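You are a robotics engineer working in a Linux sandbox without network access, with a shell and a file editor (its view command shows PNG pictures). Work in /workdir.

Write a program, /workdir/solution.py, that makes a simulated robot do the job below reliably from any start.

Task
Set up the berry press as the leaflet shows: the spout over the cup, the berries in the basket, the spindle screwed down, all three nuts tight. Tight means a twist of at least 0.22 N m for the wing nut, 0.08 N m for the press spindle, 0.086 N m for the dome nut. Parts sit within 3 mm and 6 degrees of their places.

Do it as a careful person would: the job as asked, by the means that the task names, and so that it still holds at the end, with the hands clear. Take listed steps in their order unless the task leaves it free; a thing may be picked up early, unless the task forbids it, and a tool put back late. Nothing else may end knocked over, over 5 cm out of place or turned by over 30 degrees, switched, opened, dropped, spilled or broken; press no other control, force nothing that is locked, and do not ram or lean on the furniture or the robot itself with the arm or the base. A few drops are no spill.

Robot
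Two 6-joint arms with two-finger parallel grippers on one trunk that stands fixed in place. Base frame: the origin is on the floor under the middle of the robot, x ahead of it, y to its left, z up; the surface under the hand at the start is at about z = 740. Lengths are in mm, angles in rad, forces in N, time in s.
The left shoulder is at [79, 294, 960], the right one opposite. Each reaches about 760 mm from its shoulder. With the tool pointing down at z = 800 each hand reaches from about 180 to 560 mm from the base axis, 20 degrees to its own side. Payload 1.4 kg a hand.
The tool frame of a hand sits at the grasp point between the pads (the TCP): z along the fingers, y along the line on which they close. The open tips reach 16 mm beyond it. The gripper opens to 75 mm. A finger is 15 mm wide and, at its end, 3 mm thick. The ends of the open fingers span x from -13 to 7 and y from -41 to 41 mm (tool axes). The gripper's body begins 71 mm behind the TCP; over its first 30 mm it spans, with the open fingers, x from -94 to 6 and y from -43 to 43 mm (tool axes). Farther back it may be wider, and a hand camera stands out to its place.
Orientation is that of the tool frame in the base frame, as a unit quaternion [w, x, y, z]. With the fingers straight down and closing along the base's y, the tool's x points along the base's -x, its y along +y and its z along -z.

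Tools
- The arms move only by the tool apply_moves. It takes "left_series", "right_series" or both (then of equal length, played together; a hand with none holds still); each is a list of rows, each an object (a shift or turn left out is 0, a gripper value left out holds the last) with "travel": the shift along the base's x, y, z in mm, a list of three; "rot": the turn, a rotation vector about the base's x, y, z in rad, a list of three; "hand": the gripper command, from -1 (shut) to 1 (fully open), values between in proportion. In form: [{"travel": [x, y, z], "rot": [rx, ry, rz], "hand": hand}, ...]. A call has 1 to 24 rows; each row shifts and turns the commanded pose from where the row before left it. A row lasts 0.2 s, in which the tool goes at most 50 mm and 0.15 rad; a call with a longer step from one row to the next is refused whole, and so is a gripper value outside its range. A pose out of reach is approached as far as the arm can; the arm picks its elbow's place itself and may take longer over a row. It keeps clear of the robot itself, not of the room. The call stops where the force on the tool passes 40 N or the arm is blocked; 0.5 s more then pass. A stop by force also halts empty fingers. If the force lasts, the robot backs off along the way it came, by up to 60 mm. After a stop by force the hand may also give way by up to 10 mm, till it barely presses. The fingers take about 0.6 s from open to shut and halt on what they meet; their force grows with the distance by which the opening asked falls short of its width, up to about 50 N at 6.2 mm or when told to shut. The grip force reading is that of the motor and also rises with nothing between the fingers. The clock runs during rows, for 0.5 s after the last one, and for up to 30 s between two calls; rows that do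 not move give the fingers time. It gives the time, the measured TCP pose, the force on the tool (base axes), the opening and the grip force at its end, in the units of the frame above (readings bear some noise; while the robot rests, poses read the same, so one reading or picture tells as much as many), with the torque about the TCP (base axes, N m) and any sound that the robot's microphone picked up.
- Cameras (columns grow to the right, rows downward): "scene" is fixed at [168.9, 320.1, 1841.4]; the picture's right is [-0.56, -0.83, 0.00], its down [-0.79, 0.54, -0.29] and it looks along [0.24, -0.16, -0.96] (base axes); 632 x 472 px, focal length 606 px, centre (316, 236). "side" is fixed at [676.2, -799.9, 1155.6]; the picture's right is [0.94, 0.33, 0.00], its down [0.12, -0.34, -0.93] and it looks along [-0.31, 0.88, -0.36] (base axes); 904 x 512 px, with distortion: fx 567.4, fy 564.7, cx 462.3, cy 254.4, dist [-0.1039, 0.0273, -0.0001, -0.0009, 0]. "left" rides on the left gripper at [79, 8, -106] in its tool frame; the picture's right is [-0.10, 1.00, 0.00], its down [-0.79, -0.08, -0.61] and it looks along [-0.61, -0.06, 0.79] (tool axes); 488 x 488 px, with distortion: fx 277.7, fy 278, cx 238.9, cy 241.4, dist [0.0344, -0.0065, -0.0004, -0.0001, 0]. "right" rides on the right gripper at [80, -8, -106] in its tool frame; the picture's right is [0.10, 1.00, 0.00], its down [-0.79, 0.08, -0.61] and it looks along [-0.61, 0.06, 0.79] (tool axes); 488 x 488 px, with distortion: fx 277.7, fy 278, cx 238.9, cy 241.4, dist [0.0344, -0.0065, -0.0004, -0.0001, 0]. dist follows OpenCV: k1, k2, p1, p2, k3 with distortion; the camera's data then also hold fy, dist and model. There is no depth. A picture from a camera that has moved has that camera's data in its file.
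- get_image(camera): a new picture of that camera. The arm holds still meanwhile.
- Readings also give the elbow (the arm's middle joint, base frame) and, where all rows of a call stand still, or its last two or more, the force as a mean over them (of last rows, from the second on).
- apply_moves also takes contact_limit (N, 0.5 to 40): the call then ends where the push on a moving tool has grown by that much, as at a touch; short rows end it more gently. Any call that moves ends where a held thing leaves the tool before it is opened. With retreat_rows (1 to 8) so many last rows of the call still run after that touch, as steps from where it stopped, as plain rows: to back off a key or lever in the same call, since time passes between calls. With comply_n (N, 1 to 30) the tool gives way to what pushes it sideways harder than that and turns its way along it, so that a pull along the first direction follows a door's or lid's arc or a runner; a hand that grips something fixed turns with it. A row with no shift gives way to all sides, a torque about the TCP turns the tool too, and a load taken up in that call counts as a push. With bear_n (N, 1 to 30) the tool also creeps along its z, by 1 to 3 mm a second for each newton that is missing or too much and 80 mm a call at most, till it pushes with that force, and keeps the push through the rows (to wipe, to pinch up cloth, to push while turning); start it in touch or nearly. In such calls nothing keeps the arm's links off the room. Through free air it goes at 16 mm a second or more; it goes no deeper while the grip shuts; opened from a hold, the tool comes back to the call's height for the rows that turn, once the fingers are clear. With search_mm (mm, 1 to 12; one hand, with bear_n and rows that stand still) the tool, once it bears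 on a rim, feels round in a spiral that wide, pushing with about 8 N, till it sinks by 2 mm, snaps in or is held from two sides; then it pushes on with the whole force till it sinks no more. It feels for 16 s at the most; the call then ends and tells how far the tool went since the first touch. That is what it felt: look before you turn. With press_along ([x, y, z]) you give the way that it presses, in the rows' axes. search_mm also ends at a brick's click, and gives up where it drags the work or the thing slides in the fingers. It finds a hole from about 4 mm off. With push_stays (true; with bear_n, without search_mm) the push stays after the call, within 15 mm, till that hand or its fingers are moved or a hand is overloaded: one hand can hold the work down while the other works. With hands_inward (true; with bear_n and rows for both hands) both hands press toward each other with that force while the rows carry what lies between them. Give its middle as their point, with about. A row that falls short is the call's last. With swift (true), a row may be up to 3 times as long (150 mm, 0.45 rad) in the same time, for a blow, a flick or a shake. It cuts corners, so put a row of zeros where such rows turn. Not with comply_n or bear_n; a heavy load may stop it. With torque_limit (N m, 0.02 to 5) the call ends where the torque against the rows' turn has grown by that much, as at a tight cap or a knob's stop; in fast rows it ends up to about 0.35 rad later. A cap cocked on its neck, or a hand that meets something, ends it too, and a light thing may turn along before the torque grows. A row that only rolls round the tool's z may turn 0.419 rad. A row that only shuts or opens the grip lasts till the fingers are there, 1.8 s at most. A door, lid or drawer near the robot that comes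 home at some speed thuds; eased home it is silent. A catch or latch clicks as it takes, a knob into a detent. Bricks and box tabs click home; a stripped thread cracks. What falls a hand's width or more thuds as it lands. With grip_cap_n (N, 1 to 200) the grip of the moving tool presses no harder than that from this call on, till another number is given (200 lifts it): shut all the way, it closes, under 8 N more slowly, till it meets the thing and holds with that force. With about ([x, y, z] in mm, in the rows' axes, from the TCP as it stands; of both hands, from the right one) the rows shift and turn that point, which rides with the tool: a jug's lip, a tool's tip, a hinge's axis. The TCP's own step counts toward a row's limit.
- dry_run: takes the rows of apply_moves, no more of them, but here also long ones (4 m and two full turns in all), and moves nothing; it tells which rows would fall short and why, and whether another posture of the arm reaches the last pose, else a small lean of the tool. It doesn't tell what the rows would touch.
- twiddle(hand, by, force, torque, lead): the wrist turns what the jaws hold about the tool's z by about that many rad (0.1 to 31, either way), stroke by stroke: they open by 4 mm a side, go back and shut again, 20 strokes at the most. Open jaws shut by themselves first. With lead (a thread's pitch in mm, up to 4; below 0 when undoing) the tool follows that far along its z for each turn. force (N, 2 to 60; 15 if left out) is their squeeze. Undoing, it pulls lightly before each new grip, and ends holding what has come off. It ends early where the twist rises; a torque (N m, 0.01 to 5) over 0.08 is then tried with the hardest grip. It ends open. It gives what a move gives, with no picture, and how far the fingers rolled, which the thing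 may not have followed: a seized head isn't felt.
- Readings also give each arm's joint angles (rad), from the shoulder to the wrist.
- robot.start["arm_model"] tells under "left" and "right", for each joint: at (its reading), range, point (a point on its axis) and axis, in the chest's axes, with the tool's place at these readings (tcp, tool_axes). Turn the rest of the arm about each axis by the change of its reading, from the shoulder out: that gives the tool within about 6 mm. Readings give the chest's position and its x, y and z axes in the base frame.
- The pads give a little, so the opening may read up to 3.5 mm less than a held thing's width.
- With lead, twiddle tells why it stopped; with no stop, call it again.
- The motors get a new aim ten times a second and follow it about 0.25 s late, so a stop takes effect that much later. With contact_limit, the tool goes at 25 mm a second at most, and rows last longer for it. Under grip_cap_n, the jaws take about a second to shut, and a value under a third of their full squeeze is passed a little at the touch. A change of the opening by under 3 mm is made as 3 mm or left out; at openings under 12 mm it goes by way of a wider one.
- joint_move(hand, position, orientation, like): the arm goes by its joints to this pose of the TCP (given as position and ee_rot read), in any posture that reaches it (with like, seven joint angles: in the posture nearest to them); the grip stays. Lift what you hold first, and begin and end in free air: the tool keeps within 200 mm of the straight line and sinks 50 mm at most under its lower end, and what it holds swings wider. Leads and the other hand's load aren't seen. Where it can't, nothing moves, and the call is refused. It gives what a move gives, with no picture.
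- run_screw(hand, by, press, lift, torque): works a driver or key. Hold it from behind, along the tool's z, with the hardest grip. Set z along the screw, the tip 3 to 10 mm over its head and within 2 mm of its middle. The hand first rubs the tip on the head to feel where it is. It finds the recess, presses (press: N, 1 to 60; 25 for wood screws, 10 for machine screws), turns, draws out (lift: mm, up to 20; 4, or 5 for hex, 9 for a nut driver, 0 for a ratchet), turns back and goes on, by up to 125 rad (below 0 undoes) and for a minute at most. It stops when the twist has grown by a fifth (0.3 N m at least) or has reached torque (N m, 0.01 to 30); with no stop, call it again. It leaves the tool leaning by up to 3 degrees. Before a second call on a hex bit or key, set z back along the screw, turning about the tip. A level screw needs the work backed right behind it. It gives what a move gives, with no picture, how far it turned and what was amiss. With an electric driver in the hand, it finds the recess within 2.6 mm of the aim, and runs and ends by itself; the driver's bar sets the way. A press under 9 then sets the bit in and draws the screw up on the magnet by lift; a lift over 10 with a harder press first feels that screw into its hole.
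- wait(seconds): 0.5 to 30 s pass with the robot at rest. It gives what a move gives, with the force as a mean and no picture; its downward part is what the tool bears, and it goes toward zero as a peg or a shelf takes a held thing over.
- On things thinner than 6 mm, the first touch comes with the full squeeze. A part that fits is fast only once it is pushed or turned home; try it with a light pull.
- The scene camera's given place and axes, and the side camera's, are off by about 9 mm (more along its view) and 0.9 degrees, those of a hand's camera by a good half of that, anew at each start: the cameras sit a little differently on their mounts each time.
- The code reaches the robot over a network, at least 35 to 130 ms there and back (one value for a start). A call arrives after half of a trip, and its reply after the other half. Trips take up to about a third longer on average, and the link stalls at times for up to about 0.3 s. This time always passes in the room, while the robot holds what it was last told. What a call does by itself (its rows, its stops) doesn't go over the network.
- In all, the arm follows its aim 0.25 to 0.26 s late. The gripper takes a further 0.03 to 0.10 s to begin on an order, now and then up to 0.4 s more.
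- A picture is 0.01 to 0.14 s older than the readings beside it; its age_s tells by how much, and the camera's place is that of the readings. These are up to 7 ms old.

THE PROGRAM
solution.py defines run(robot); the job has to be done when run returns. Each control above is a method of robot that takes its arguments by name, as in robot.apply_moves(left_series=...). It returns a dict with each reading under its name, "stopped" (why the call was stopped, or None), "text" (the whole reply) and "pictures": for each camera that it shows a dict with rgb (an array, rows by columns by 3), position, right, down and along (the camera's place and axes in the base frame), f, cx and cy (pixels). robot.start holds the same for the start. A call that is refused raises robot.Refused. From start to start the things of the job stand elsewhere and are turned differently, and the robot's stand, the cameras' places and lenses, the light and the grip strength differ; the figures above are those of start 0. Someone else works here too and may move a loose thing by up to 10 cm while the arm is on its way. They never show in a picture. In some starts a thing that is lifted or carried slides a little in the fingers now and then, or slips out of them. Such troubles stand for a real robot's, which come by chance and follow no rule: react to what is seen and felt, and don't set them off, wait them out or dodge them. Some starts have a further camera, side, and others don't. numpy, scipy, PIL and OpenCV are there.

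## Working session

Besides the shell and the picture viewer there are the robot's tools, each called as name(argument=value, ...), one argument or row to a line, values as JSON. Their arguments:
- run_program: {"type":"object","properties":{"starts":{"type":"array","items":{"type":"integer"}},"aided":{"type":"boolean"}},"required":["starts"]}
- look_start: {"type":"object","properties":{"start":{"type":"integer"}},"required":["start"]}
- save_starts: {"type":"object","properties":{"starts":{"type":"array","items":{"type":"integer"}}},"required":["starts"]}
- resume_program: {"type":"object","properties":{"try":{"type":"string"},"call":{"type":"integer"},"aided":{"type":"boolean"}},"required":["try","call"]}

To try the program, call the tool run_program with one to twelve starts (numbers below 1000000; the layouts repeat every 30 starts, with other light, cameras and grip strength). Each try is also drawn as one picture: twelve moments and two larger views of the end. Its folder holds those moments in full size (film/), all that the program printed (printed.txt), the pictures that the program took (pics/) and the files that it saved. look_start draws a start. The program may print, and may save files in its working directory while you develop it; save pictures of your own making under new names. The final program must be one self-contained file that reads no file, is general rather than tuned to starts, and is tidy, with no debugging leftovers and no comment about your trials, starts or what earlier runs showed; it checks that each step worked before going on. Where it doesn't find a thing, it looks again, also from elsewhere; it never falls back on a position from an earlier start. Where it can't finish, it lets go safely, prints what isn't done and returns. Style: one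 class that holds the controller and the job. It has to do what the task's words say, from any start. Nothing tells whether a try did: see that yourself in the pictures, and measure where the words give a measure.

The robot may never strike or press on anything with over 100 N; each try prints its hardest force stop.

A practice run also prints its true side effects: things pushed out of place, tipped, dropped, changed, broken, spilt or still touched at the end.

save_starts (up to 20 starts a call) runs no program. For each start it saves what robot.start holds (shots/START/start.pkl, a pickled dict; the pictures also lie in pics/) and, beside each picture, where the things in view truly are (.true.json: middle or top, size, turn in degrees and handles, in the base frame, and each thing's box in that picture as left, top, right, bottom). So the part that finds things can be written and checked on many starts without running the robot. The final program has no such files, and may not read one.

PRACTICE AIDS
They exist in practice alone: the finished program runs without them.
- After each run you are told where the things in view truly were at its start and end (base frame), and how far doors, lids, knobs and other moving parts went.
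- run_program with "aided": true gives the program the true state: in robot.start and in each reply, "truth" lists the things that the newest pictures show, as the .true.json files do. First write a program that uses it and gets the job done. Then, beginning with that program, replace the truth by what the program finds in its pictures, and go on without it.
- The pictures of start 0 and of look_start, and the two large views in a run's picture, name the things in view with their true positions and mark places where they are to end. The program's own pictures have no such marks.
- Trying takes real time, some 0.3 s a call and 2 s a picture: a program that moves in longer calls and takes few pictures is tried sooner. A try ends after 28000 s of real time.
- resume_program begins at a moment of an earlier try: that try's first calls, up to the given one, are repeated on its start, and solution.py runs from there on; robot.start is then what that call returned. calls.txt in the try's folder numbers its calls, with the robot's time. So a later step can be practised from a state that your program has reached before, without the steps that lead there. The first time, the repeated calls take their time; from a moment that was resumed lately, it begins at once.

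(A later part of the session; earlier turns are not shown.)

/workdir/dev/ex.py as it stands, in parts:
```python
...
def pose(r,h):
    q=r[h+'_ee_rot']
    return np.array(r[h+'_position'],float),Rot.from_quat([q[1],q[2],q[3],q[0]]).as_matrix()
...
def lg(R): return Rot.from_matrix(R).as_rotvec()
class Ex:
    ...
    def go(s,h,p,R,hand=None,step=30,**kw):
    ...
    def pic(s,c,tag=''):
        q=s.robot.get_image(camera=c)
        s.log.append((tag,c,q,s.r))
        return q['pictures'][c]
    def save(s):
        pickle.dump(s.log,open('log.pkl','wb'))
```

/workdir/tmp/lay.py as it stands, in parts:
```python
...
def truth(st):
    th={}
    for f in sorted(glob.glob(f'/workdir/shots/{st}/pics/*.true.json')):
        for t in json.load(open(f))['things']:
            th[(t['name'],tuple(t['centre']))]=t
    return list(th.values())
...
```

View /workdir/tmp/a.png

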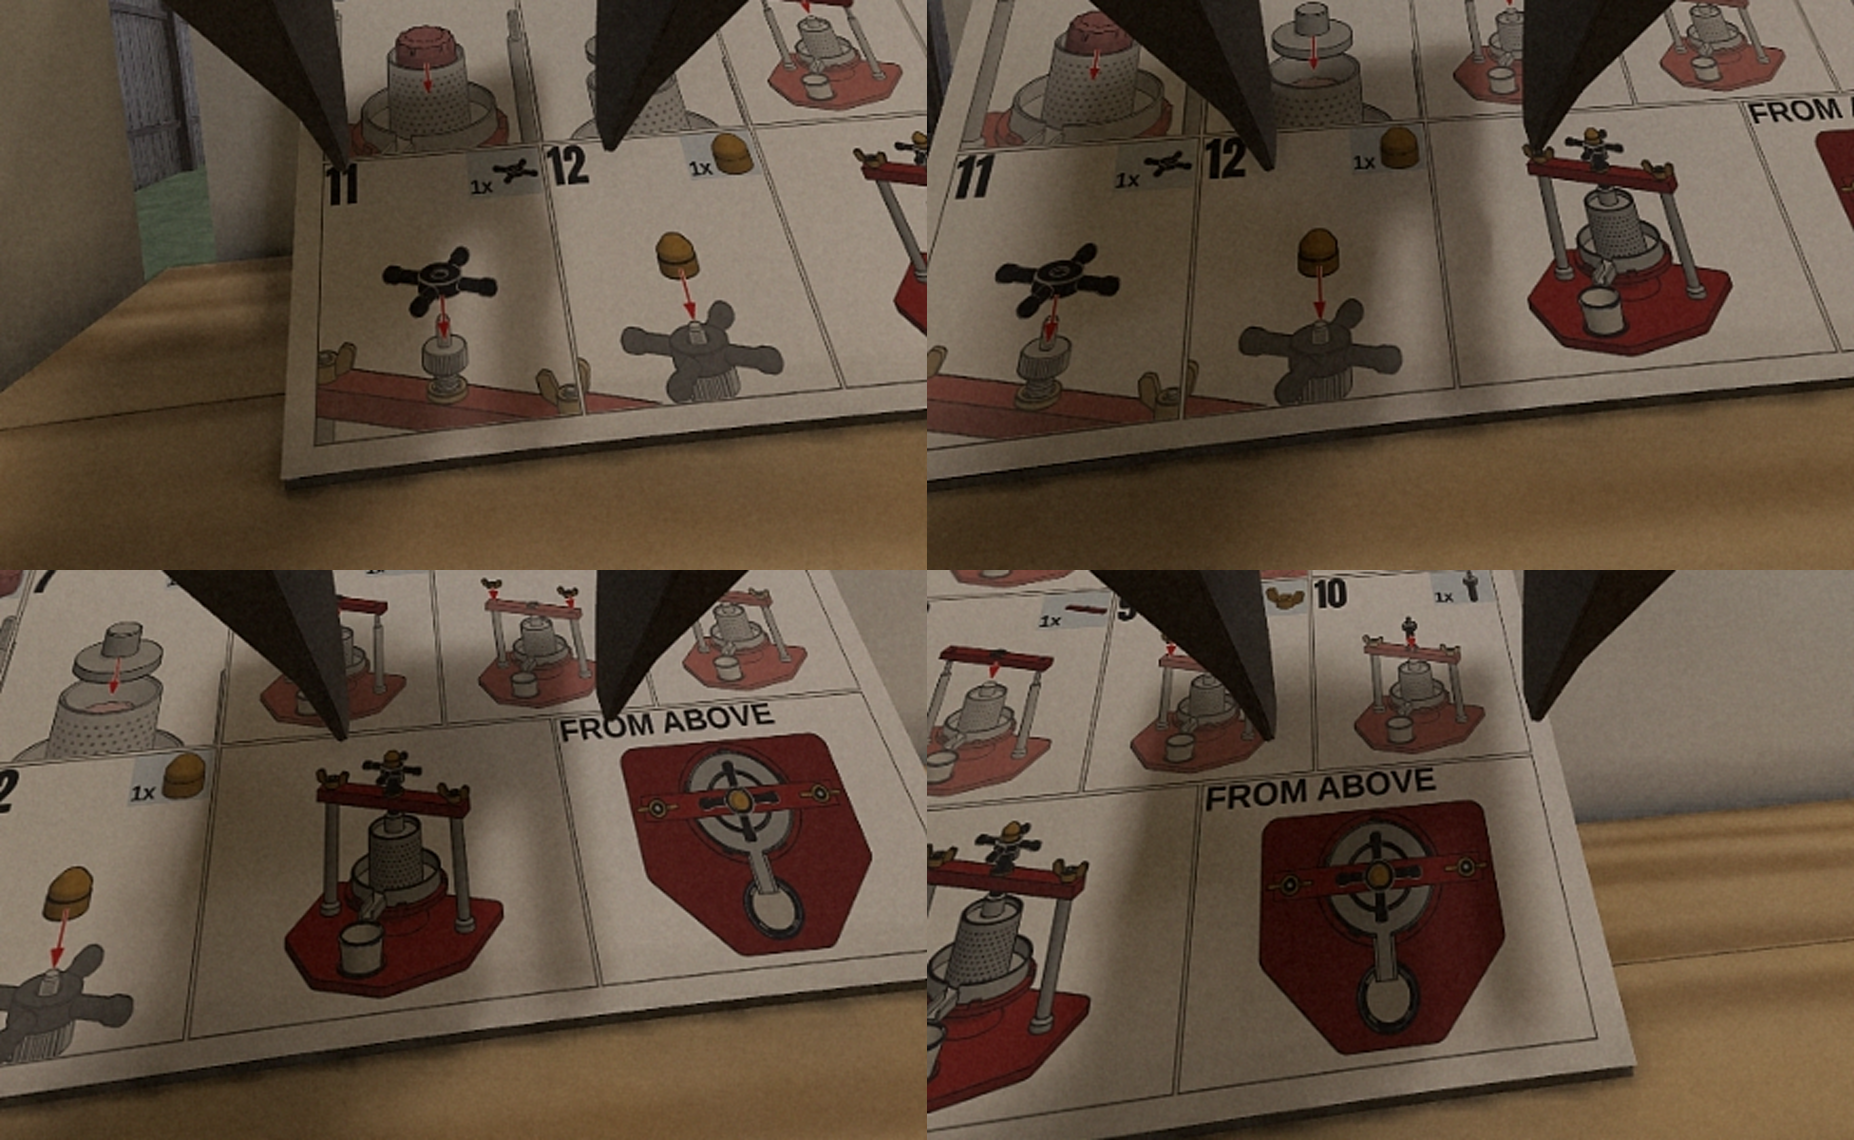

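```bash
cd /workdir; python3 - <<'E'
import pickle,numpy as np
np.set_printoptions(precision=3,suppress=True,linewidth=200)
from scipy.spatial.transform import Rotation as Rot
for st in (0,1,7):
  s=pickle.load(open(f'shots/{st}/start.pkl','rb'))
  for h in('left','right'):
    m=s['arm_model'][h]
    at=np.array(m['at']);P=np.array(m['point']);A=np.array(m['axis']);tcp=np.array(m['tcp']);R=np.array(m['tool_axes']).T
    q=np.array([0,0,0,np.pi/2,np.pi/2,np.pi/2,0])
    for i in (6,5,4,3,1,0):
        a=A[i]/np.linalg.norm(A[i]);Q=Rot.from_rotvec(a*(q[i]-at[i])).as_matrix()
        P[i+1:]=(P[i+1:]-P[i])@Q.T+P[i];A[i+1:]=A[i+1:]@Q.T;tcp=Q@(tcp-P[i])+P[i];R=Q@R
    print(st,h,P.ravel(),tcp);
    if st==0: print(A.ravel(),R.ravel())
  p=s['pictures']['left'];q=s['left_ee_rot'];R=Rot.from_quat([q[1],q[2],q[3],q[0]]).as_matrix()
  print(R.T@(p['position']-s['left_position']),R.T@p['right'],R.T@p['down'],R.T@p['along'],p['f'],p['fy'],p['cx'],p['cy'],p['dist'])
E
```

```text
0 left [ 60.    300.    -40.9    79.961 300.003   0.     79.961 300.003   0.     80.022 299.949 263.981 324.96  299.962 324.038 364.494 300.025 250.025 325.012 299.999 214.733] [281.038 299.96   83.651]
[ 0.  0. -1.  0.  1.  0.  0.  0.  0.  0.  1. -0.  0.  1. -0.  1. -0.  0. -0.  0.  1.] [-1. -0.  0. -0.  1. -0. -0. -0. -1.]
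0 right [  60.    -300.     -40.9     80.014 -299.959   -0.      80.014 -299.959   -0.      80.044 -299.983  264.008  324.96  -299.967  324.001  364.439 -300.005  250.008  325.028 -299.987  214.699] [ 281.046 -300.062   83.724]
[ 0.  0.  1.  0.  1.  0.  0.  0.  0.  0.  1. -0.  0.  1. -0. -1.  0. -0. -0.  0. -1.] [-1.  0. -0.  0.  1.  0. -0.  0. -1.]
[  79.879    7.079 -106.358] [-0.097  0.995  0.   ] [-0.788 -0.076 -0.611] [-0.608 -0.06   0.792] 277.7 278.0 238.9 241.4 [ 0.034 -0.006 -0.    -0.     0.   ]
1 left [ 60.    300.    -40.9    79.992 299.939  -0.     79.992 299.939  -0.     79.984 299.992 264.036 325.005 299.929 324.022 364.453 299.985 250.008 324.996 299.972 214.72 ] [281.    299.979  83.749]
1 right [  60.    -300.     -40.9     80.011 -299.924    0.      80.011 -299.924    0.      79.984 -299.95   264.031  325.051 -299.899  324.001  364.557 -299.955  249.958  324.988 -299.986  214.69 ] [ 281.031 -300.001   83.687]
[  78.305    8.15  -106.063] [-0.099  0.995 -0.001] [-0.786 -0.079 -0.613] [-0.61 -0.06  0.79] 277.7 278.0 238.9 241.4 [ 0.034 -0.006 -0.    -0.     0.   ]
7 left [ 60.    300.    -40.9    79.97  299.941   0.     79.97  299.941   0.     79.969 299.979 263.961 324.938 299.99  323.981 364.5   299.998 249.977 324.935 300.01  214.679] [281.016 300.002  83.681]
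7 right [  60.    -300.     -40.9     80.047 -299.964    0.      80.047 -299.964    0.      80.005 -299.938  263.974  325.023 -300.056  323.952  364.499 -299.993  249.995  324.965 -300.037  214.649] [ 280.963 -300.001   83.715]
[  78.559    7.081 -106.005] [-0.097  0.995  0.001] [-0.787 -0.076 -0.612] [-0.609 -0.06   0.791] 277.7 278.0 238.9 241.4 [ 0.034 -0.006 -0.    -0.     0.   ]
```

```bash
cd /workdir; cat >> dev/ex.py <<'E'
SIDE={'left':1,'right':-1}
LO=np.array([-2.583,-1.535,0.035,-1.535,0.035,-2.059]);HI=np.array([3.019,2.059,3.054,1.535,3.106,2.059])
def Rx(a): c,s=np.cos(a),np.sin(a); return np.array([[1,0,0],[0,c,-s],[0,s,c]])
def Ry(a): c,s=np.cos(a),np.sin(a); return np.array([[c,0,s],[0,1,0],[-s,0,c]])
def Rz(a): c,s=np.cos(a),np.sin(a); return np.array([[c,-s,0],[s,c,0],[0,0,1]])
DOWN=np.diag([-1.,1,-1])
def fk(h,q,full=False):
    s=SIDE[h];H=np.pi/2
    R=Rz(-s*q[0]);p=np.array([60,300*s,960.])+R@[20,0,0];pts=[p]
    R=R@Ry(q[1]);p=p+R@[0,0,264];pts.append(p)
    R=R@Ry(q[2]-H);p=p+R@[245,0,60];pts.append(p)
    R=R@Ry(q[3]-H);p=p+R@[0,0,-74];pts.append(p)
    R=R@Rx(s*(q[4]-H))@Rz(s*q[5]);p=p+R@[-44,0,-166.3]
    return (p,R@DOWN,pts) if full else (p,R@DOWN)
def ik(h,p,R):
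    s=SIDE[h];H=np.pi/2
    B=R@DOWN
    w=np.array(p)-B@[-44,0,-166.3]-[60,300*s,960]
    az=np.arctan2(w[1],w[0])
    M=Rz(-az)@B
    # M = Ry(a) Rx(b) Rz(c)
    b=np.arcsin(-M[1,2]);a=np.arctan2(M[0,2],M[2,2]);c=np.arctan2(M[1,0],M[1,1])
    r=np.hypot(w[0],w[1])-20+74*np.sin(a);z=w[2]+74*np.cos(a)
    L=np.hypot(245,60);d=np.hypot(r,z)
    k=(d*d-264**2-L*L)/(2*264*L)
    if abs(k)>1: return None
    e=np.arccos(k)
    q2=np.arctan2(r,z)-np.arctan2(L*np.sin(e),264+L*np.cos(e))
    q3=e+np.arctan2(60,245)
    q4=a-q2-(q3-H)+H
    return np.array([-s*az,q2,q3,q4,H+s*b,s*c])
def joints(r,h): return np.array(r[h+'_joint angles'])[[0,1,3,4,5,6]]
def ok(q,m=0.05): return q is not None and (q>LO+m).all() and (q<HI-m).all()
def az_of(h,p): return np.arctan2(p[1]-300*SIDE[h],p[0]-60)
def ori(az,tilt,roll): return Rz(az)@Ry(-tilt)@Rz(roll)@DOWN
E
python3 - <<'E'
import sys; sys.path.insert(0,'/workdir/dev')
from ex import *
s=pickle.load(open('shots/0/start.pkl','rb'))
for h in SIDE:
    p,R=pose(s,h);q=joints(s,h);P,Q=fk(h,q);print(P-p,lg(Q@R.T),ik(h,p,R)-q)
# reach table: max radial distance per height/tilt/roll
for z in (750,800,850,930,980,1030):
  for roll in (0,90):
    o=[]
    for tilt in (0,15,30,40,50,60):
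        rs=[r for r in range(80,900,2) if (lambda q:ok(q) and q[2]>0.45)(ik('left',[60+r,300,z],ori(0,np.radians(tilt),np.radians(roll))))]
        o.append((rs[0],rs[-1]) if rs else None)
    print(z,roll,o)
E
```

```text
[ 0.13 -0.    0.27] [-0.  0. -0.] [ 0. -0.  0. -0.  0.  0.]
[ 0.35  0.27 -0.01] [ 0. -0.  0.] [-0. -0.  0.  0. -0. -0.]
750 0 [(80, 488), (132, 552), (198, 614), (240, 654), (272, 688), (334, 716)]
750 90 [(104, 530), (170, 592), (232, 650), (262, 684), (80, 712), (82, 730)]
800 0 [(80, 482), (92, 546), (170, 610), (224, 650), (270, 688), (304, 718)]
800 90 [(80, 524), (136, 588), (218, 648), (262, 684), (296, 714), (82, 738)]
850 0 [(80, 472), (80, 534), (80, 600), (118, 642), (236, 682), (292, 716)]
850 90 [(80, 514), (80, 578), (80, 642), (80, 680), (80, 712), (82, 738)]
930 0 [(80, 424), (80, 506), (80, 574), (80, 620), (126, 664), (174, 702)]
930 90 [(80, 466), (80, 552), (88, 618), (106, 662), (122, 700), (134, 730)]
980 0 [(82, 368), (80, 478), (80, 550), (80, 598), (100, 644), (142, 686)]
980 90 [(118, 410), (94, 526), (104, 598), (118, 642), (132, 684), (146, 720)]
1030 0 [None, (114, 428), (80, 518), (80, 568), (100, 618), (124, 664)]
1030 90 [None, (140, 482), (120, 568), (128, 618), (140, 662), (150, 702)]
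```

```bash
cd /workdir; cat > solution.py <<'E'
import sys; sys.path.insert(0,'/workdir/dev')
from ex import *
def run(robot):
    e=Ex(robot)
    T={}
    for t in robot.start['truth']: T.setdefault(t['name'],t)
    print(type(robot.start['truth']),robot.start['truth'][:2])
    def goto(h,p,R):
        e.go(h,p,R)
        e.go(h,p,R)
    def visit(h,name,views):
        t=T[name];c=np.array(t['centre']);az=az_of(h,c);top=t['foot_top_z'][1]
        for i,(fw,z,tilt,roll) in enumerate(views):
            p=np.array([c[0]+fw*np.cos(az),c[1]+fw*np.sin(az),z]);R=ori(az,np.radians(tilt),np.radians(roll))
            if not ok(ik(h,p,R)): print('skip',name,i);continue
            p0,R0=pose(e.r,h)
            if i==0:
                e.go(h,[p0[0],p0[1],850],R0);e.go(h,[p[0],p[1],850],R)
            goto(h,p,R);e.pic(h,name)
    V=lambda top:[(30,top+22,0,0),(0,top+22,0,50),(0,top+22,0,-50),(45,top+22,28,0)]
    visit('right','cross handle',V(755))
    visit('right','press yoke',V(760))
    visit('right','dome nut',V(750))
    visit('right','spindle holder',V(766))
    visit('right','wing nut',V(752))
    visit('right','press spindle',[(30,790,15,0),(0,790,15,50),(0,790,15,-50),(45,780,30,0)])
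    e.go('left',[300,330,950],ori(0,0,0))
    visit('left','enamel juice cup',V(774))
    visit('left','grooved drain disc',V(755))
    visit('left','muslin berry parcel',V(782))
    visit('left','spouted juice pan',V(765))
    visit('left','perforated press basket',[(10,830,15,0),(0,830,15,50),(0,830,15,-50),(0,835,30,0)])
    e.go('left',[330,300,880],ori(0,0,0))
    visit('left','pressing plate',V(772)[:3])
    e.save()
E
```

```text
(no output)
```

run_program(
  starts=[0],
  aided=true,
)

```text
start 0: the program ran to its end; ended at 192 s after 167 calls; force stops 0; side effects: none; picture: runs/005_start0/film.png
truly, at the start (base frame, mm): berry press frame middle [458.0, 109.0, 830.0], turned -70.0 degrees; enamel juice cup middle [258.0, 281.0, 757.0], turned 73.0 degrees; spouted juice pan middle [501.0, 332.0, 750.0], turned 98.0 degrees; grooved drain disc middle [366.0, 301.0, 745.0], turned -105.0 degrees; perforated press basket middle [539.0, 494.0, 774.0], turned 32.0 degrees; muslin berry parcel middle [426.0, 480.0, 761.0], turned -101.0 degrees; pressing plate middle [277.0, 123.0, 756.0], turned 58.0 degrees; press yoke middle [358.0, -275.0, 750.0], turned 174.0 degrees; cross handle middle [319.0, -159.0, 745.0], turned 169.0 degrees; wing nut middle [378.0, -60.0, 750.0], turned -11.0 degrees; wing nut middle [517.0, -146.0, 750.0], turned 66.0 degrees; press spindle middle [555.0, -243.0, 751.0], turned -57.0 degrees; dome nut middle [359.0, -394.0, 750.0], turned 3.0 degrees; spindle holder middle [445.0, -110.0, 753.0], turned -90.0 degrees; leaflet middle [729.0, 320.0, 873.0], turned -90.0 degrees
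truly, at the end (base frame, mm): berry press frame middle [458.0, 109.0, 830.0], turned -70.0 degrees; enamel juice cup middle [258.0, 281.0, 757.0], turned 73.0 degrees; spouted juice pan middle [501.0, 332.0, 750.0], turned 98.0 degrees; grooved drain disc middle [366.0, 301.0, 745.0], turned -105.0 degrees; perforated press basket middle [525.0, 497.0, 774.0], turned 46.0 degrees; muslin berry parcel middle [426.0, 480.0, 761.0], turned -101.0 degrees; pressing plate middle [277.0, 123.0, 756.0], turned 58.0 degrees; press yoke middle [358.0, -275.0, 750.0], turned 174.0 degrees; cross handle middle [319.0, -159.0, 745.0], turned 169.0 degrees; wing nut middle [378.0, -60.0, 750.0], turned -11.0 degrees; wing nut middle [517.0, -146.0, 750.0], turned 66.0 degrees; press spindle middle [555.0, -243.0, 751.0], turned -57.0 degrees; dome nut middle [359.0, -394.0, 750.0], turned 3.0 degrees; spindle holder middle [445.0, -110.0, 753.0], turned -90.0 degrees
530.92 334.17 787.  ] err [-29.72  -0.57  -6.6 ] [-0.62  7.67 -0.13] F [7.7, 0.8, -1.4] None
go left [530.92 334.17 787.  ] err [-1.32  0.23 -3.8 ] [-0.13  0.34 -0.25] F [0.7, 0.7, 0.0] None
go left [501. 332. 787.] err [ 3.5 -5.5  4.9] [ 1.03  0.01 -1.02] F [5.3, 0.6, -0.3] None
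go left [501. 332. 787.] err [-0.3  0.8 -0.5] [0.26 0.   0.11] F [4.2, 0.2, -0.8] None
go left [501. 332. 787.] err [-1.7  3.6 -0.4] [-0.83  0.97  1.29] F [-2.4, 0.3, 0.4] None
go left [501. 332. 787.] err [ 1.7 -1.1  0.7] [-0.36  0.03  0.2 ] F [4.7, 0.4, -1.5] None
go left [545.88 335.26 787.  ] err [ 0.12 -5.06 -1.7 ] [ 0.81  0.6  -1.34] F [4.4, 0.0, -1.5] None
go left [545.88 335.26 787.  ] err [-0.28  1.34 -0.2 ] [0.28 0.1  0.41] F [3.7, 0.2, -0.5] None
go left [545.6 336.6 850. ] err [-1.7  0.  -3.5] [-0.03 -0.    0.11] F [-0.5, -1.0, -1.7] None
go left [548.27 497.75 850.  ] err [ 7.13  2.45 14.6 ] [ 0.99 -2.04  0.02] F [-7.4, -4.2, -1.5] None
go left [548.27 497.75 830.  ] err [-1.27 -0.45 -0.5 ] [-0.2   1.03  0.05] F [6.8, 2.2, 4.3] None
go left [548.27 497.75 830.  ] err [-1.77 -0.75 -0.3 ] [0.02 0.48 0.08] F [7.0, 1.1, 3.4] None
go left [539. 494. 830.] err [ 1.3  0.1 -9.2] [ 0.03 -0.04 -0.43] F [6.6, 2.3, -0.3] None
go left [539. 494. 830.] err [-0.8 -0.5 -3.6] [-0.23  0.22  0.06] F [-0.9, -0.1, -0.8] None
go left [539. 494. 830.] err [-1.9  2.5  1.1] [-1.54  0.47  1.23] F [5.1, 2.1, -1.1] None
go left [539. 494. 830.] err [-0.6 -0.6  0.2] [-0.32 -0.07 -0.22] F [5.2, 1.8, 0.4] None
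go left [539. 494. 835.] err [ 2.9 -3.2  1.6] [ 1.04  1.09 -0.83] F [6.6, 2.6, -0.8] None
go left [539. 494. 835.] err [-0.8  1.  -1.1] [0.22 0.27 0.12] F [4.2, 0.9, -1.4] None
go left [330 300 880] err [4.9 4.8 4.5] [ 0.23 -1.26  0.92] F [1.2, 1.2, 0.2] None
go left [334.9 304.8 850. ] err [-0.5 -1.2  6.4] [ 0.01 -0.69 -0.12] F [0.7, -0.2, 1.1] None
go left [300.25 104.04 850.  ] err [-3.45 -0.44 -1.9 ] [0.01 0.72 0.92] F [-2.6, 2.6, -0.7] None
go left [300.25 104.04 794.  ] err [ 3.35 -5.24  3.5 ] [-0.52 -0.42 -0.42] F [0.6, -0.4, 2.2] None
go left [300.25 104.04 794.  ] err [-0.55 -0.04 -1.1 ] [ 0.12  0.32 -0.31] F [0.8, 0.4, 0.4] None
go left [277. 123. 794.] err [-3.6  3.9 -6.5] [ 0.6   0.98 -1.04] F [2.1, -2.5, -1.7] None
go left [277. 123. 794.] err [-2.3  2.2 -2.9] [0.3  0.49 0.22] F [0.0, -0.3, -1.0] None
go left [277. 123. 794.] err [ 4.2 -1.   2.1] [-0.25  1.05  1.47] F [1.3, -1.3, 0.6] None
go left [277. 123. 794.] err [-0.6  0.8 -0.1] [-0.09  0.73  0.09] F [1.4, -1.6, -0.3] None
```

```bash
cd /workdir; head -c 900 runs/005_start0/printed.txt; cat > dev/sheet.py <<'E'
import pickle,cv2,numpy as np,sys
def sheet(items,out,cols=4,crop=(40,330,110,370),sc=1.8):
    ims=[]
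    for it in items:
        im=it[:,:,::-1] if isinstance(it,np.ndarray) else it[2]['pictures'][it[1]]['rgb'][:,:,::-1]
        if crop: im=im[crop[0]:crop[1],crop[2]:crop[3]]
        ims.append(cv2.resize(im,None,fx=sc,fy=sc,interpolation=cv2.INTER_CUBIC))
    while len(ims)%cols: ims.append(np.zeros_like(ims[0]))
    cv2.imwrite(out,np.vstack([np.hstack(ims[i:i+cols]) for i in range(0,len(ims),cols)]))
E
python3 - <<'E'
import sys; sys.path.insert(0,'/workdir/dev')
from sheet import *
L=pickle.load(open('runs/005_start0/log.pkl','rb'))[1:]
print([l[0] for l in L])
sheet(L[:12],'tmp/a.png',crop=(60,290,100,380),sc=1.7)
sheet(L[12:24],'tmp/b.png',crop=(80,290,130,350),sc=2.1)
sheet(L[24:],'tmp/c.png',cols=6,crop=(60,330,110,370),sc=1.2)
E
```

```text
<class 'list'> [{'name': 'berry press frame', 'centre': [458.0, 109.0, 830.0], 'size': [210.0, 188.0, 181.0], 'yaw': -70.0, 'tilt': 0, 'foot_top_z': [740.0, 921.0]}, {'name': 'enamel juice cup', 'centre': [258.0, 281.0, 757.0], 'size': [48.0, 46.0, 34.0], 'yaw': 73.0, 'tilt': 0, 'foot_top_z': [740.0, 774.0]}]
go right [ 310.1 -120.7  850. ] err [2.4 1.8 5.3] [ 0.46 -0.69 -0.23] F [0.7, 0.4, 1.7] None
go right [ 345.35 -144.66  850.  ] err [-4.35 -0.14 -4.1 ] [-0.39  0.14 -0.07] F [-3.4, -0.5, 0.1] None
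go right [ 345.35 -144.66  777.  ] err [5.15 2.86 3.8 ] [ 0.   -0.47  0.26] F [-0.4, 0.7, 0.6] None
go right [ 345.35 -144.66  777.  ] err [-0.55 -1.84 -2.  ] [-0.31  0.28 -0.07] F [0.5, 0.1, 0.6] None
go right [ 319. -159.  777.] err [-2.5 -5.  -6.1] [-0.73  0.89 -0.9 ] F [4.5, 1.5, -1.7] None
go right [ 319. -159.  777.] err [-1.  -1.  -1.2] [-0.02 -0.16 -0.01] F [1.0, 0.2, -0.4] None
go['cross handle', 'cross handle', 'cross handle', 'cross handle', 'press yoke', 'press yoke', 'press yoke', 'press yoke', 'dome nut', 'dome nut', 'dome nut', 'dome nut', 'spindle holder', 'spindle holder', 'spindle holder', 'spindle holder', 'wing nut', 'wing nut', 'wing nut', 'wing nut', 'press spindle', 'press spindle', 'press spindle', 'press spindle', 'enamel juice cup', 'enamel juice cup', 'enamel juice cup', 'enamel juice cup', 'grooved drain disc', 'grooved drain disc', 'grooved drain disc', 'grooved drain disc', 'muslin berry parcel', 'muslin berry parcel', 'muslin berry parcel', 'muslin berry parcel', 'spouted juice pan', 'spouted juice pan', 'spouted juice pan', 'spouted juice pan', 'perforated press basket', 'perforated press basket', 'perforated press basket', 'perforated press basket', 'pressing plate', 'pressing plate', 'pressing plate']
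```

View /workdir/tmp/a.png

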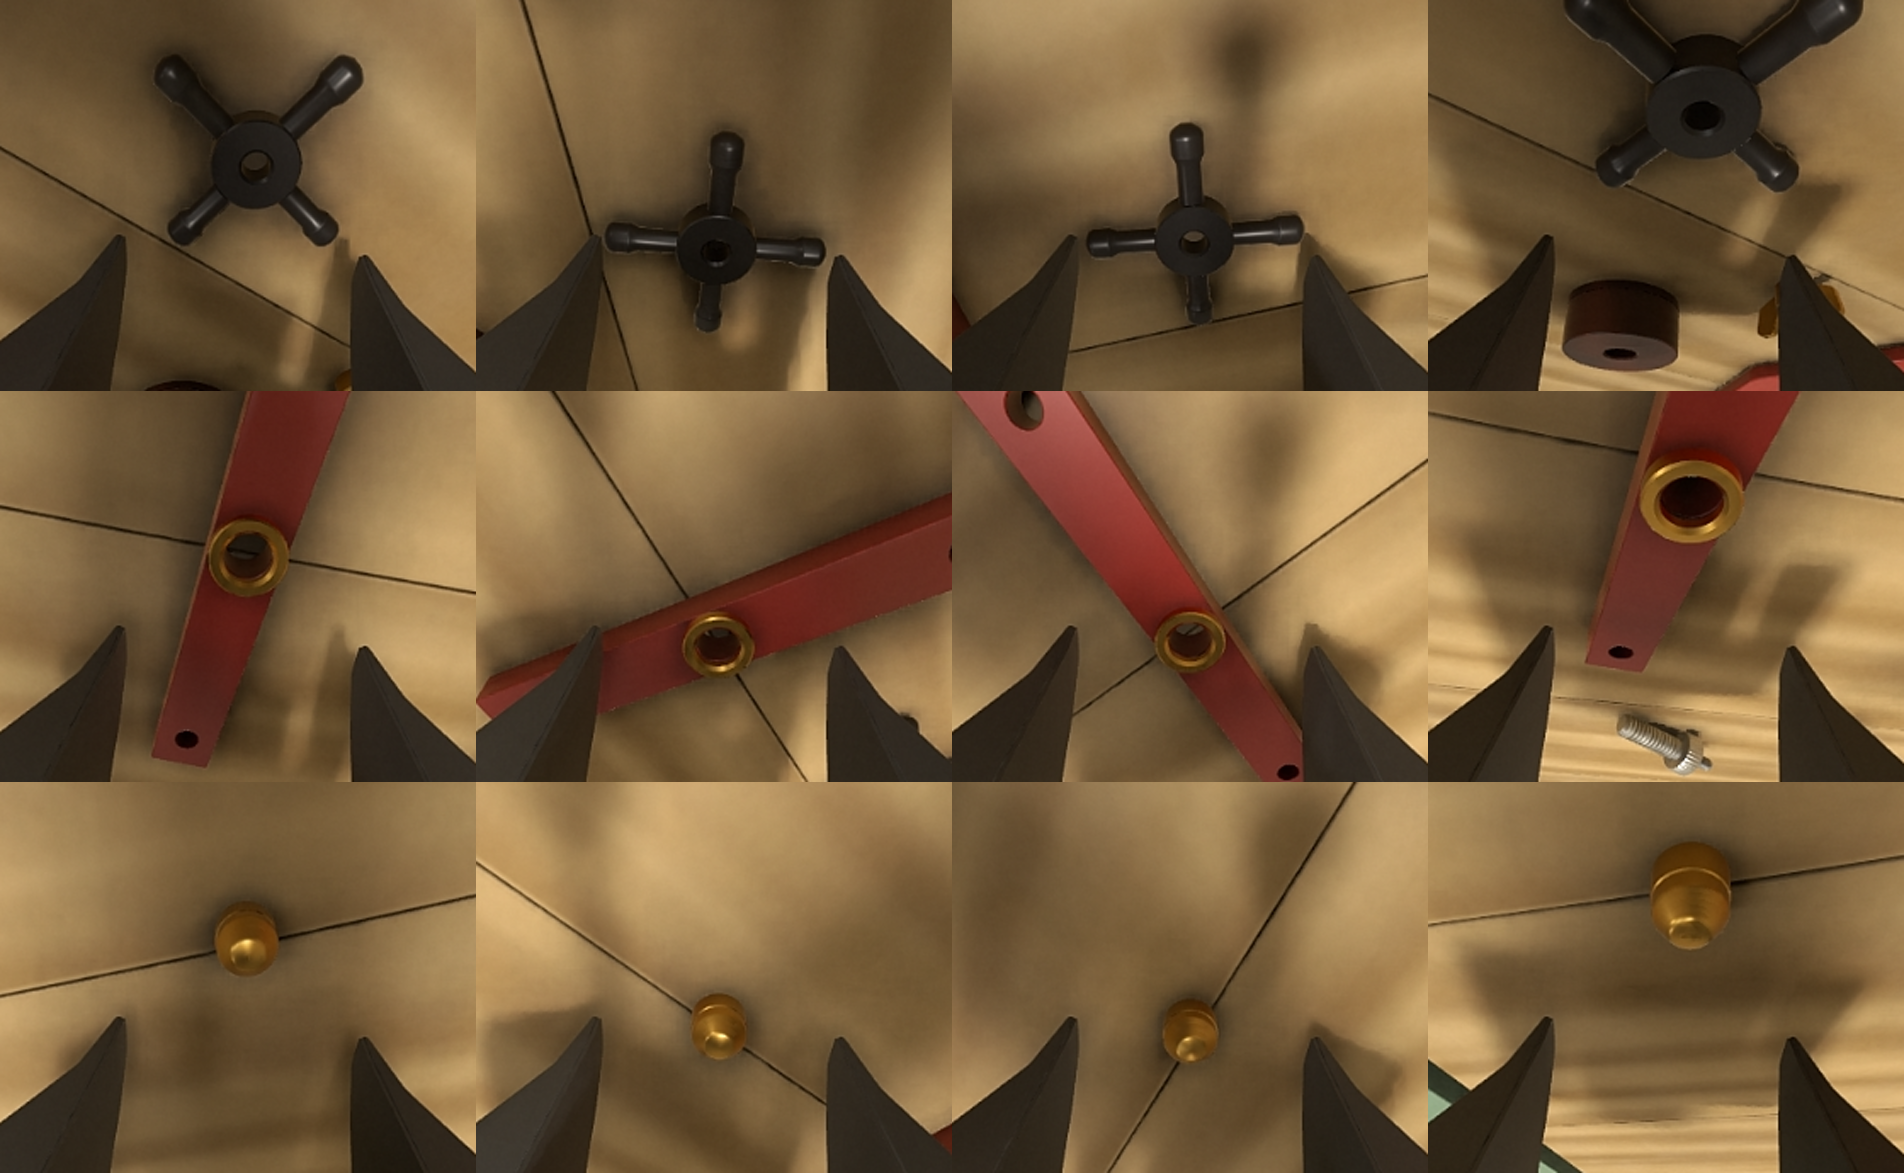

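View /workdir/tmp/b.png

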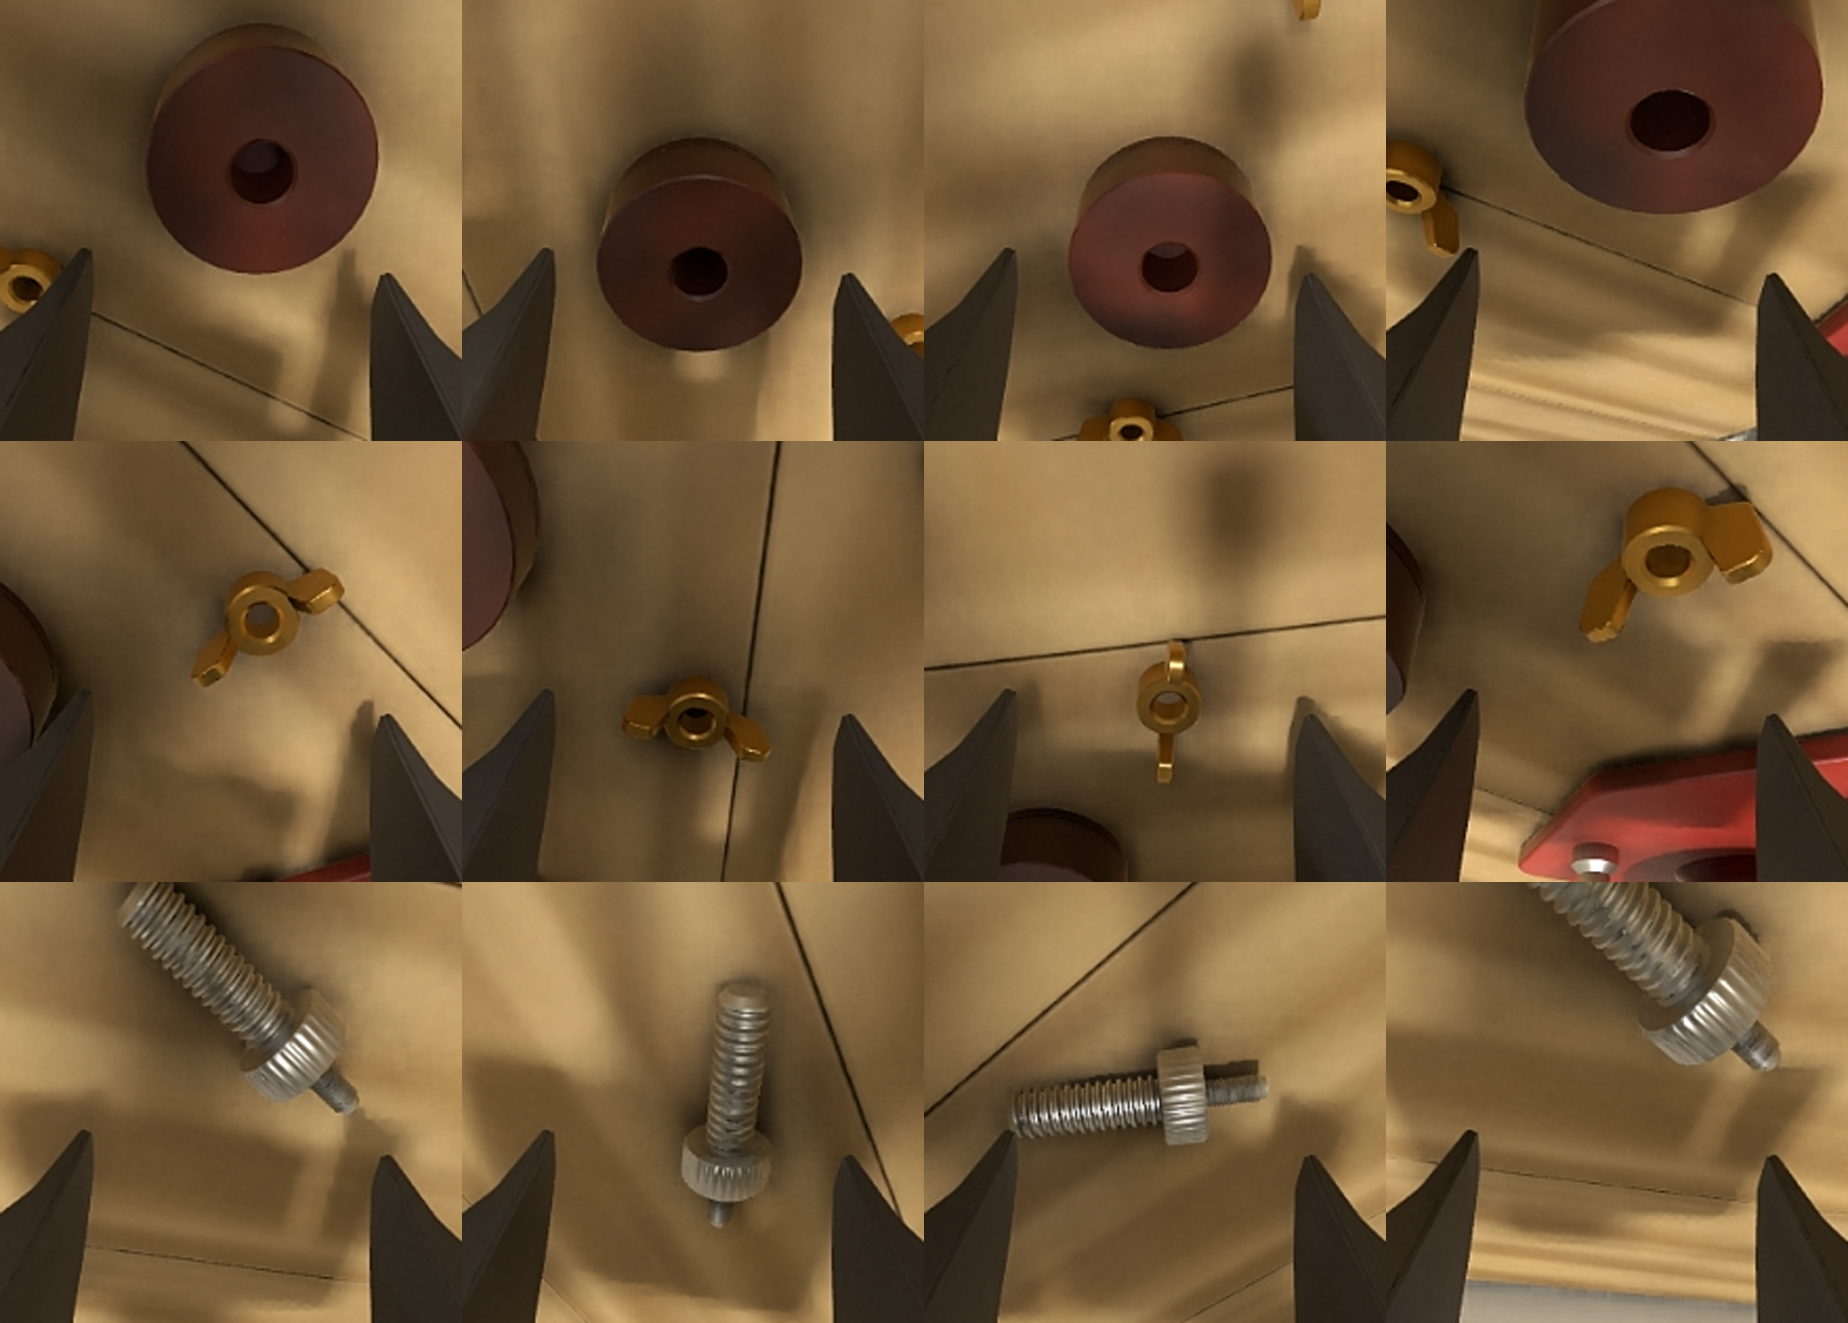

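View /workdir/tmp/c.png

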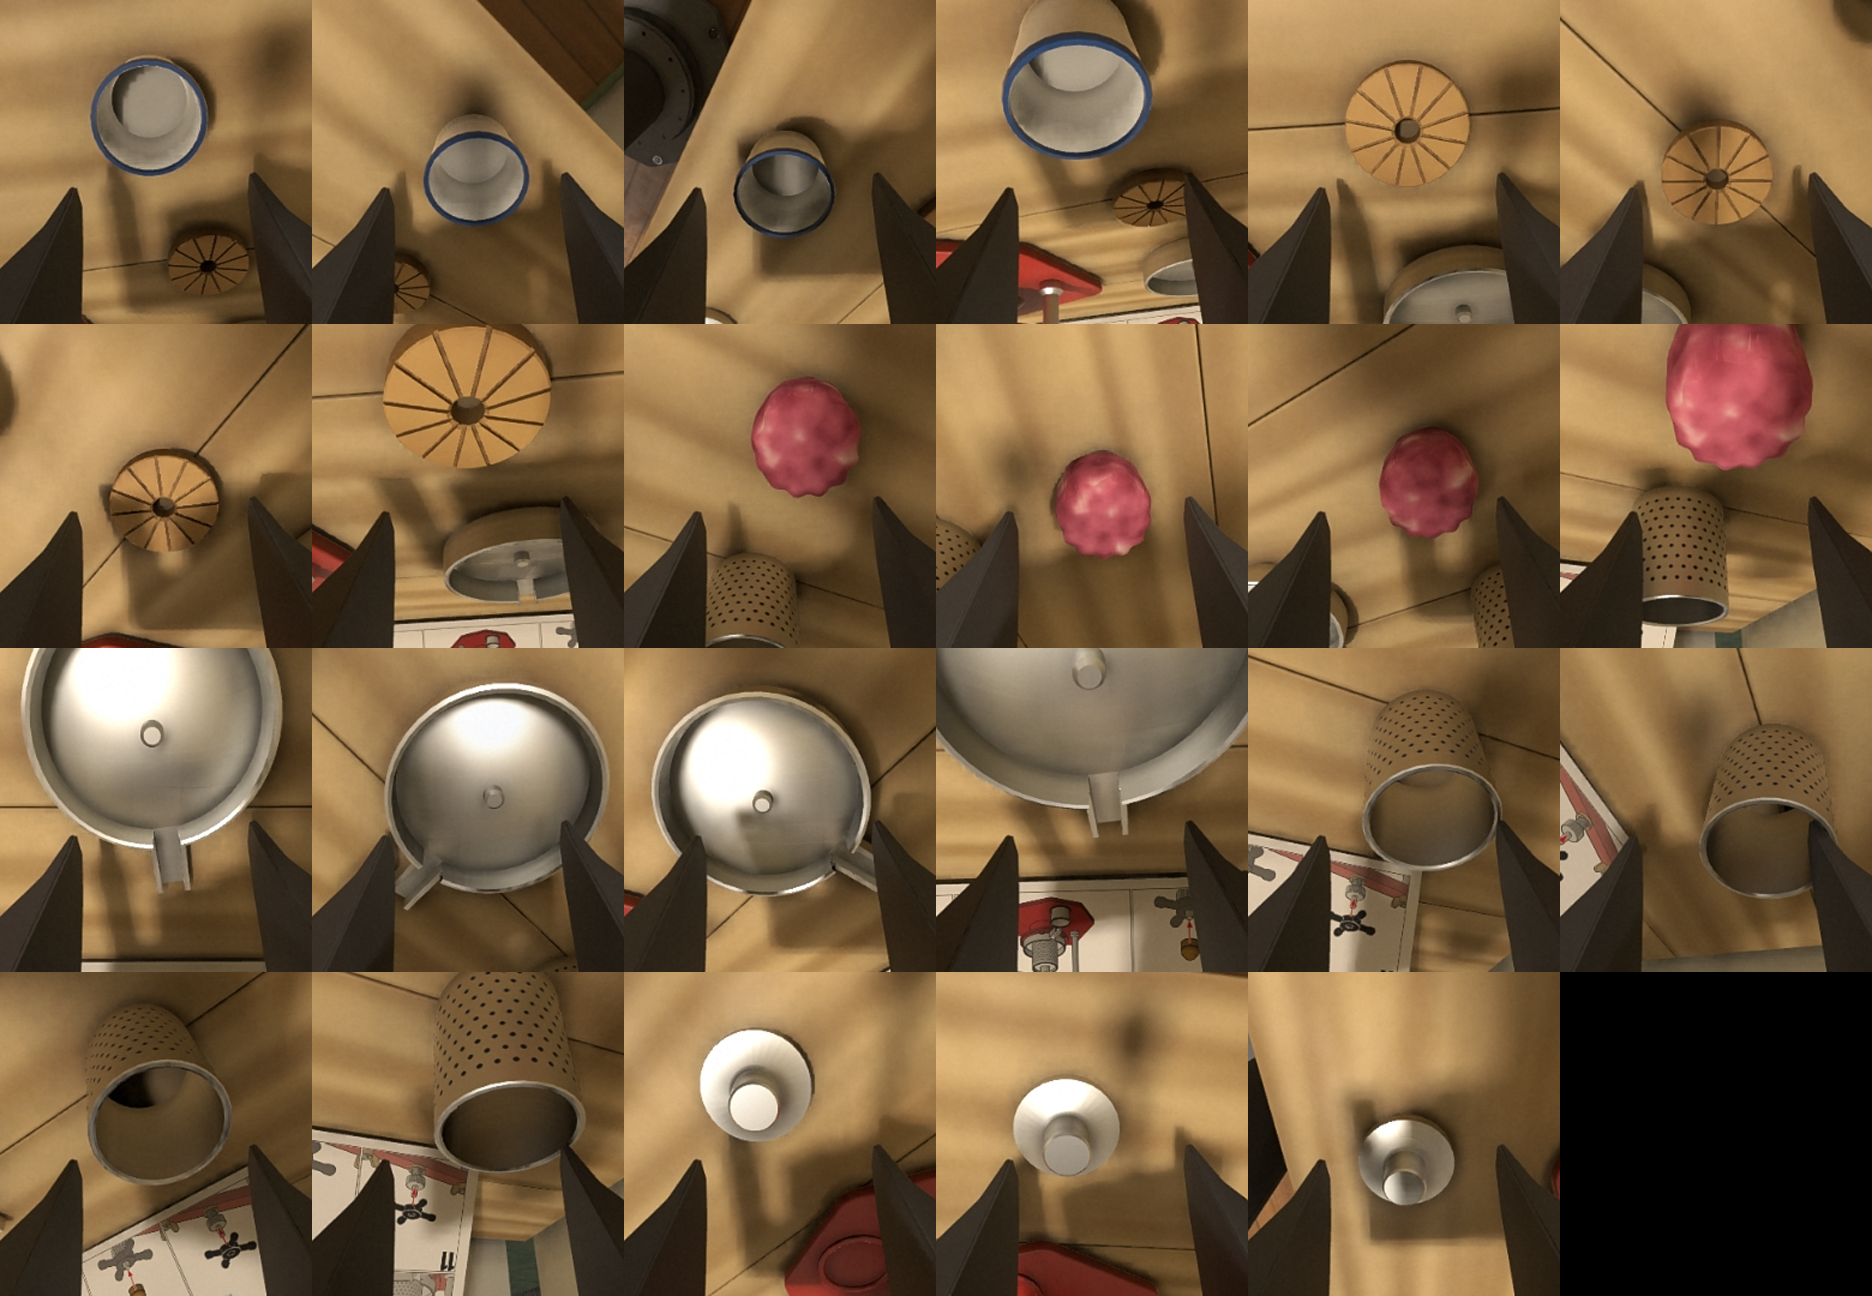

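```bash
cd /workdir
cat > solution.py <<'E'
import sys; sys.path.insert(0,'/workdir/dev')
from ex import *
sys.stdout=open('out.txt','w',buffering=1)
def run(robot):
    e=Ex(robot)
    T={}
    for t in robot.start['truth']: T.setdefault(t['name'],t)
    def goto(h,p,R):
        e.go(h,p,R)
        e.go(h,p,R)
    c=np.array(T['berry press frame']['centre'])
    for h in ('left','right'):
        az=az_of(h,c)
        for fw,z,tilt,roll in [(60,960,0,0),(0,960,0,0),(0,960,0,60),(0,960,0,-60),(0,960,0,100),(0,960,0,-100),(0,965,25,0),(-60,965,25,0)]:
            p=np.array([c[0]+fw*np.cos(az),c[1]+fw*np.sin(az),z]);R=ori(az,np.radians(tilt),np.radians(roll))
            if not ok(ik(h,p,R)): R=ori(az,np.radians(tilt+12),np.radians(roll))
            goto(h,p,R);e.pic(h,'frame')
        p=c+[0,20*SIDE[h],0];p[2]=960;az=-SIDE[h]*np.pi/2+0.0
        goto(h,p,ori(az,0,0))
        for fw,z,tilt in [(30,880,0),(0,840,0),(0,840,25),(-90,815,0),(-100,840,30)]:
            p=np.array([c[0]+fw*np.cos(az),c[1]+20+fw*np.sin(az),z]);R=ori(az,np.radians(tilt),0)
            if not ok(ik(h,p,R)): print('skip');continue
            goto(h,p,R);e.pic(h,'frame')
        p[2]=970;goto(h,p,R)
        goto(h,[300,400*SIDE[h],970],ori(0,0,0))
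    e.pic('scene');e.pic('side')
    e.save()
E
```

```text
(no output)
```

run_program(
  starts=[3],
  aided=true,
)

```text
start 3: the program ran to its end; ended at 98 s after 89 calls; force stops 0; side effects: none; picture: runs/006_start3/film.png
truly, at the start (base frame, mm): berry press frame middle [349.0, 38.0, 830.0], turned -3.0 degrees; enamel juice cup middle [533.0, 85.0, 757.0], turned -149.0 degrees; spouted juice pan middle [486.0, 301.0, 750.0], turned -91.0 degrees; grooved drain disc middle [346.0, 197.0, 745.0], turned 151.0 degrees; perforated press basket middle [282.0, 436.0, 774.0], turned -135.0 degrees; muslin berry parcel middle [468.0, 419.0, 761.0], turned -73.0 degrees; pressing plate middle [450.0, -276.0, 756.0], turned 24.0 degrees; press yoke middle [547.0, -153.0, 750.0], turned 107.0 degrees; cross handle middle [637.0, 37.0, 745.0], turned 99.0 degrees; wing nut middle [590.0, -360.0, 750.0], turned 31.0 degrees; wing nut middle [252.0, -229.0, 750.0], turned -120.0 degrees; press spindle middle [680.0, -113.0, 751.0], turned 18.0 degrees; dome nut middle [378.0, -286.0, 750.0], turned 36.0 degrees; spindle holder middle [445.0, -110.0, 753.0], turned -90.0 degrees; leaflet middle [723.0, 338.0, 873.0], turned -89.0 degrees
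truly, at the end (base frame, mm): berry press frame middle [349.0, 38.0, 830.0], turned -3.0 degrees; enamel juice cup middle [533.0, 85.0, 757.0], turned -149.0 degrees; spouted juice pan middle [486.0, 301.0, 750.0], turned -91.0 degrees; grooved drain disc middle [346.0, 197.0, 745.0], turned 151.0 degrees; perforated press basket middle [282.0, 436.0, 774.0], turned -135.0 degrees; muslin berry parcel middle [468.0, 419.0, 761.0], turned -73.0 degrees; pressing plate middle [450.0, -276.0, 756.0], turned 24.0 degrees; press yoke middle [547.0, -153.0, 750.0], turned 107.0 degrees; cross handle middle [637.0, 37.0, 745.0], turned 99.0 degrees; wing nut middle [590.0, -360.0, 750.0], turned 31.0 degrees; wing nut middle [252.0, -229.0, 750.0], turned -120.0 degrees; press spindle middle [680.0, -113.0, 751.0], turned 18.0 degrees; dome nut middle [378.0, -286.0, 750.0], turned 36.0 degrees; spindle holder middle [445.0, -110.0, 753.0], turned -90.0 degrees; leaflet middle [723.0, 338.0, 873.0], turned -89.0 degrees
```

```bash
cd /workdir; python3 - <<'E'
import sys; sys.path.insert(0,'/workdir/dev')
from sheet import *
L=pickle.load(open('runs/006_start3/log.pkl','rb'))[1:]
print(len(L))
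sheet([L[i] for i in (0,1,4,6,8,10,11,12,21,22,23,24)],'tmp/a.png',crop=(0,340,0,488),sc=1.0,cols=4)
sheet([L[i] for i in (9,11,22,23)],'tmp/b.png',crop=(0,340,0,488),sc=1.9,cols=2)
E
```

```text
27
```

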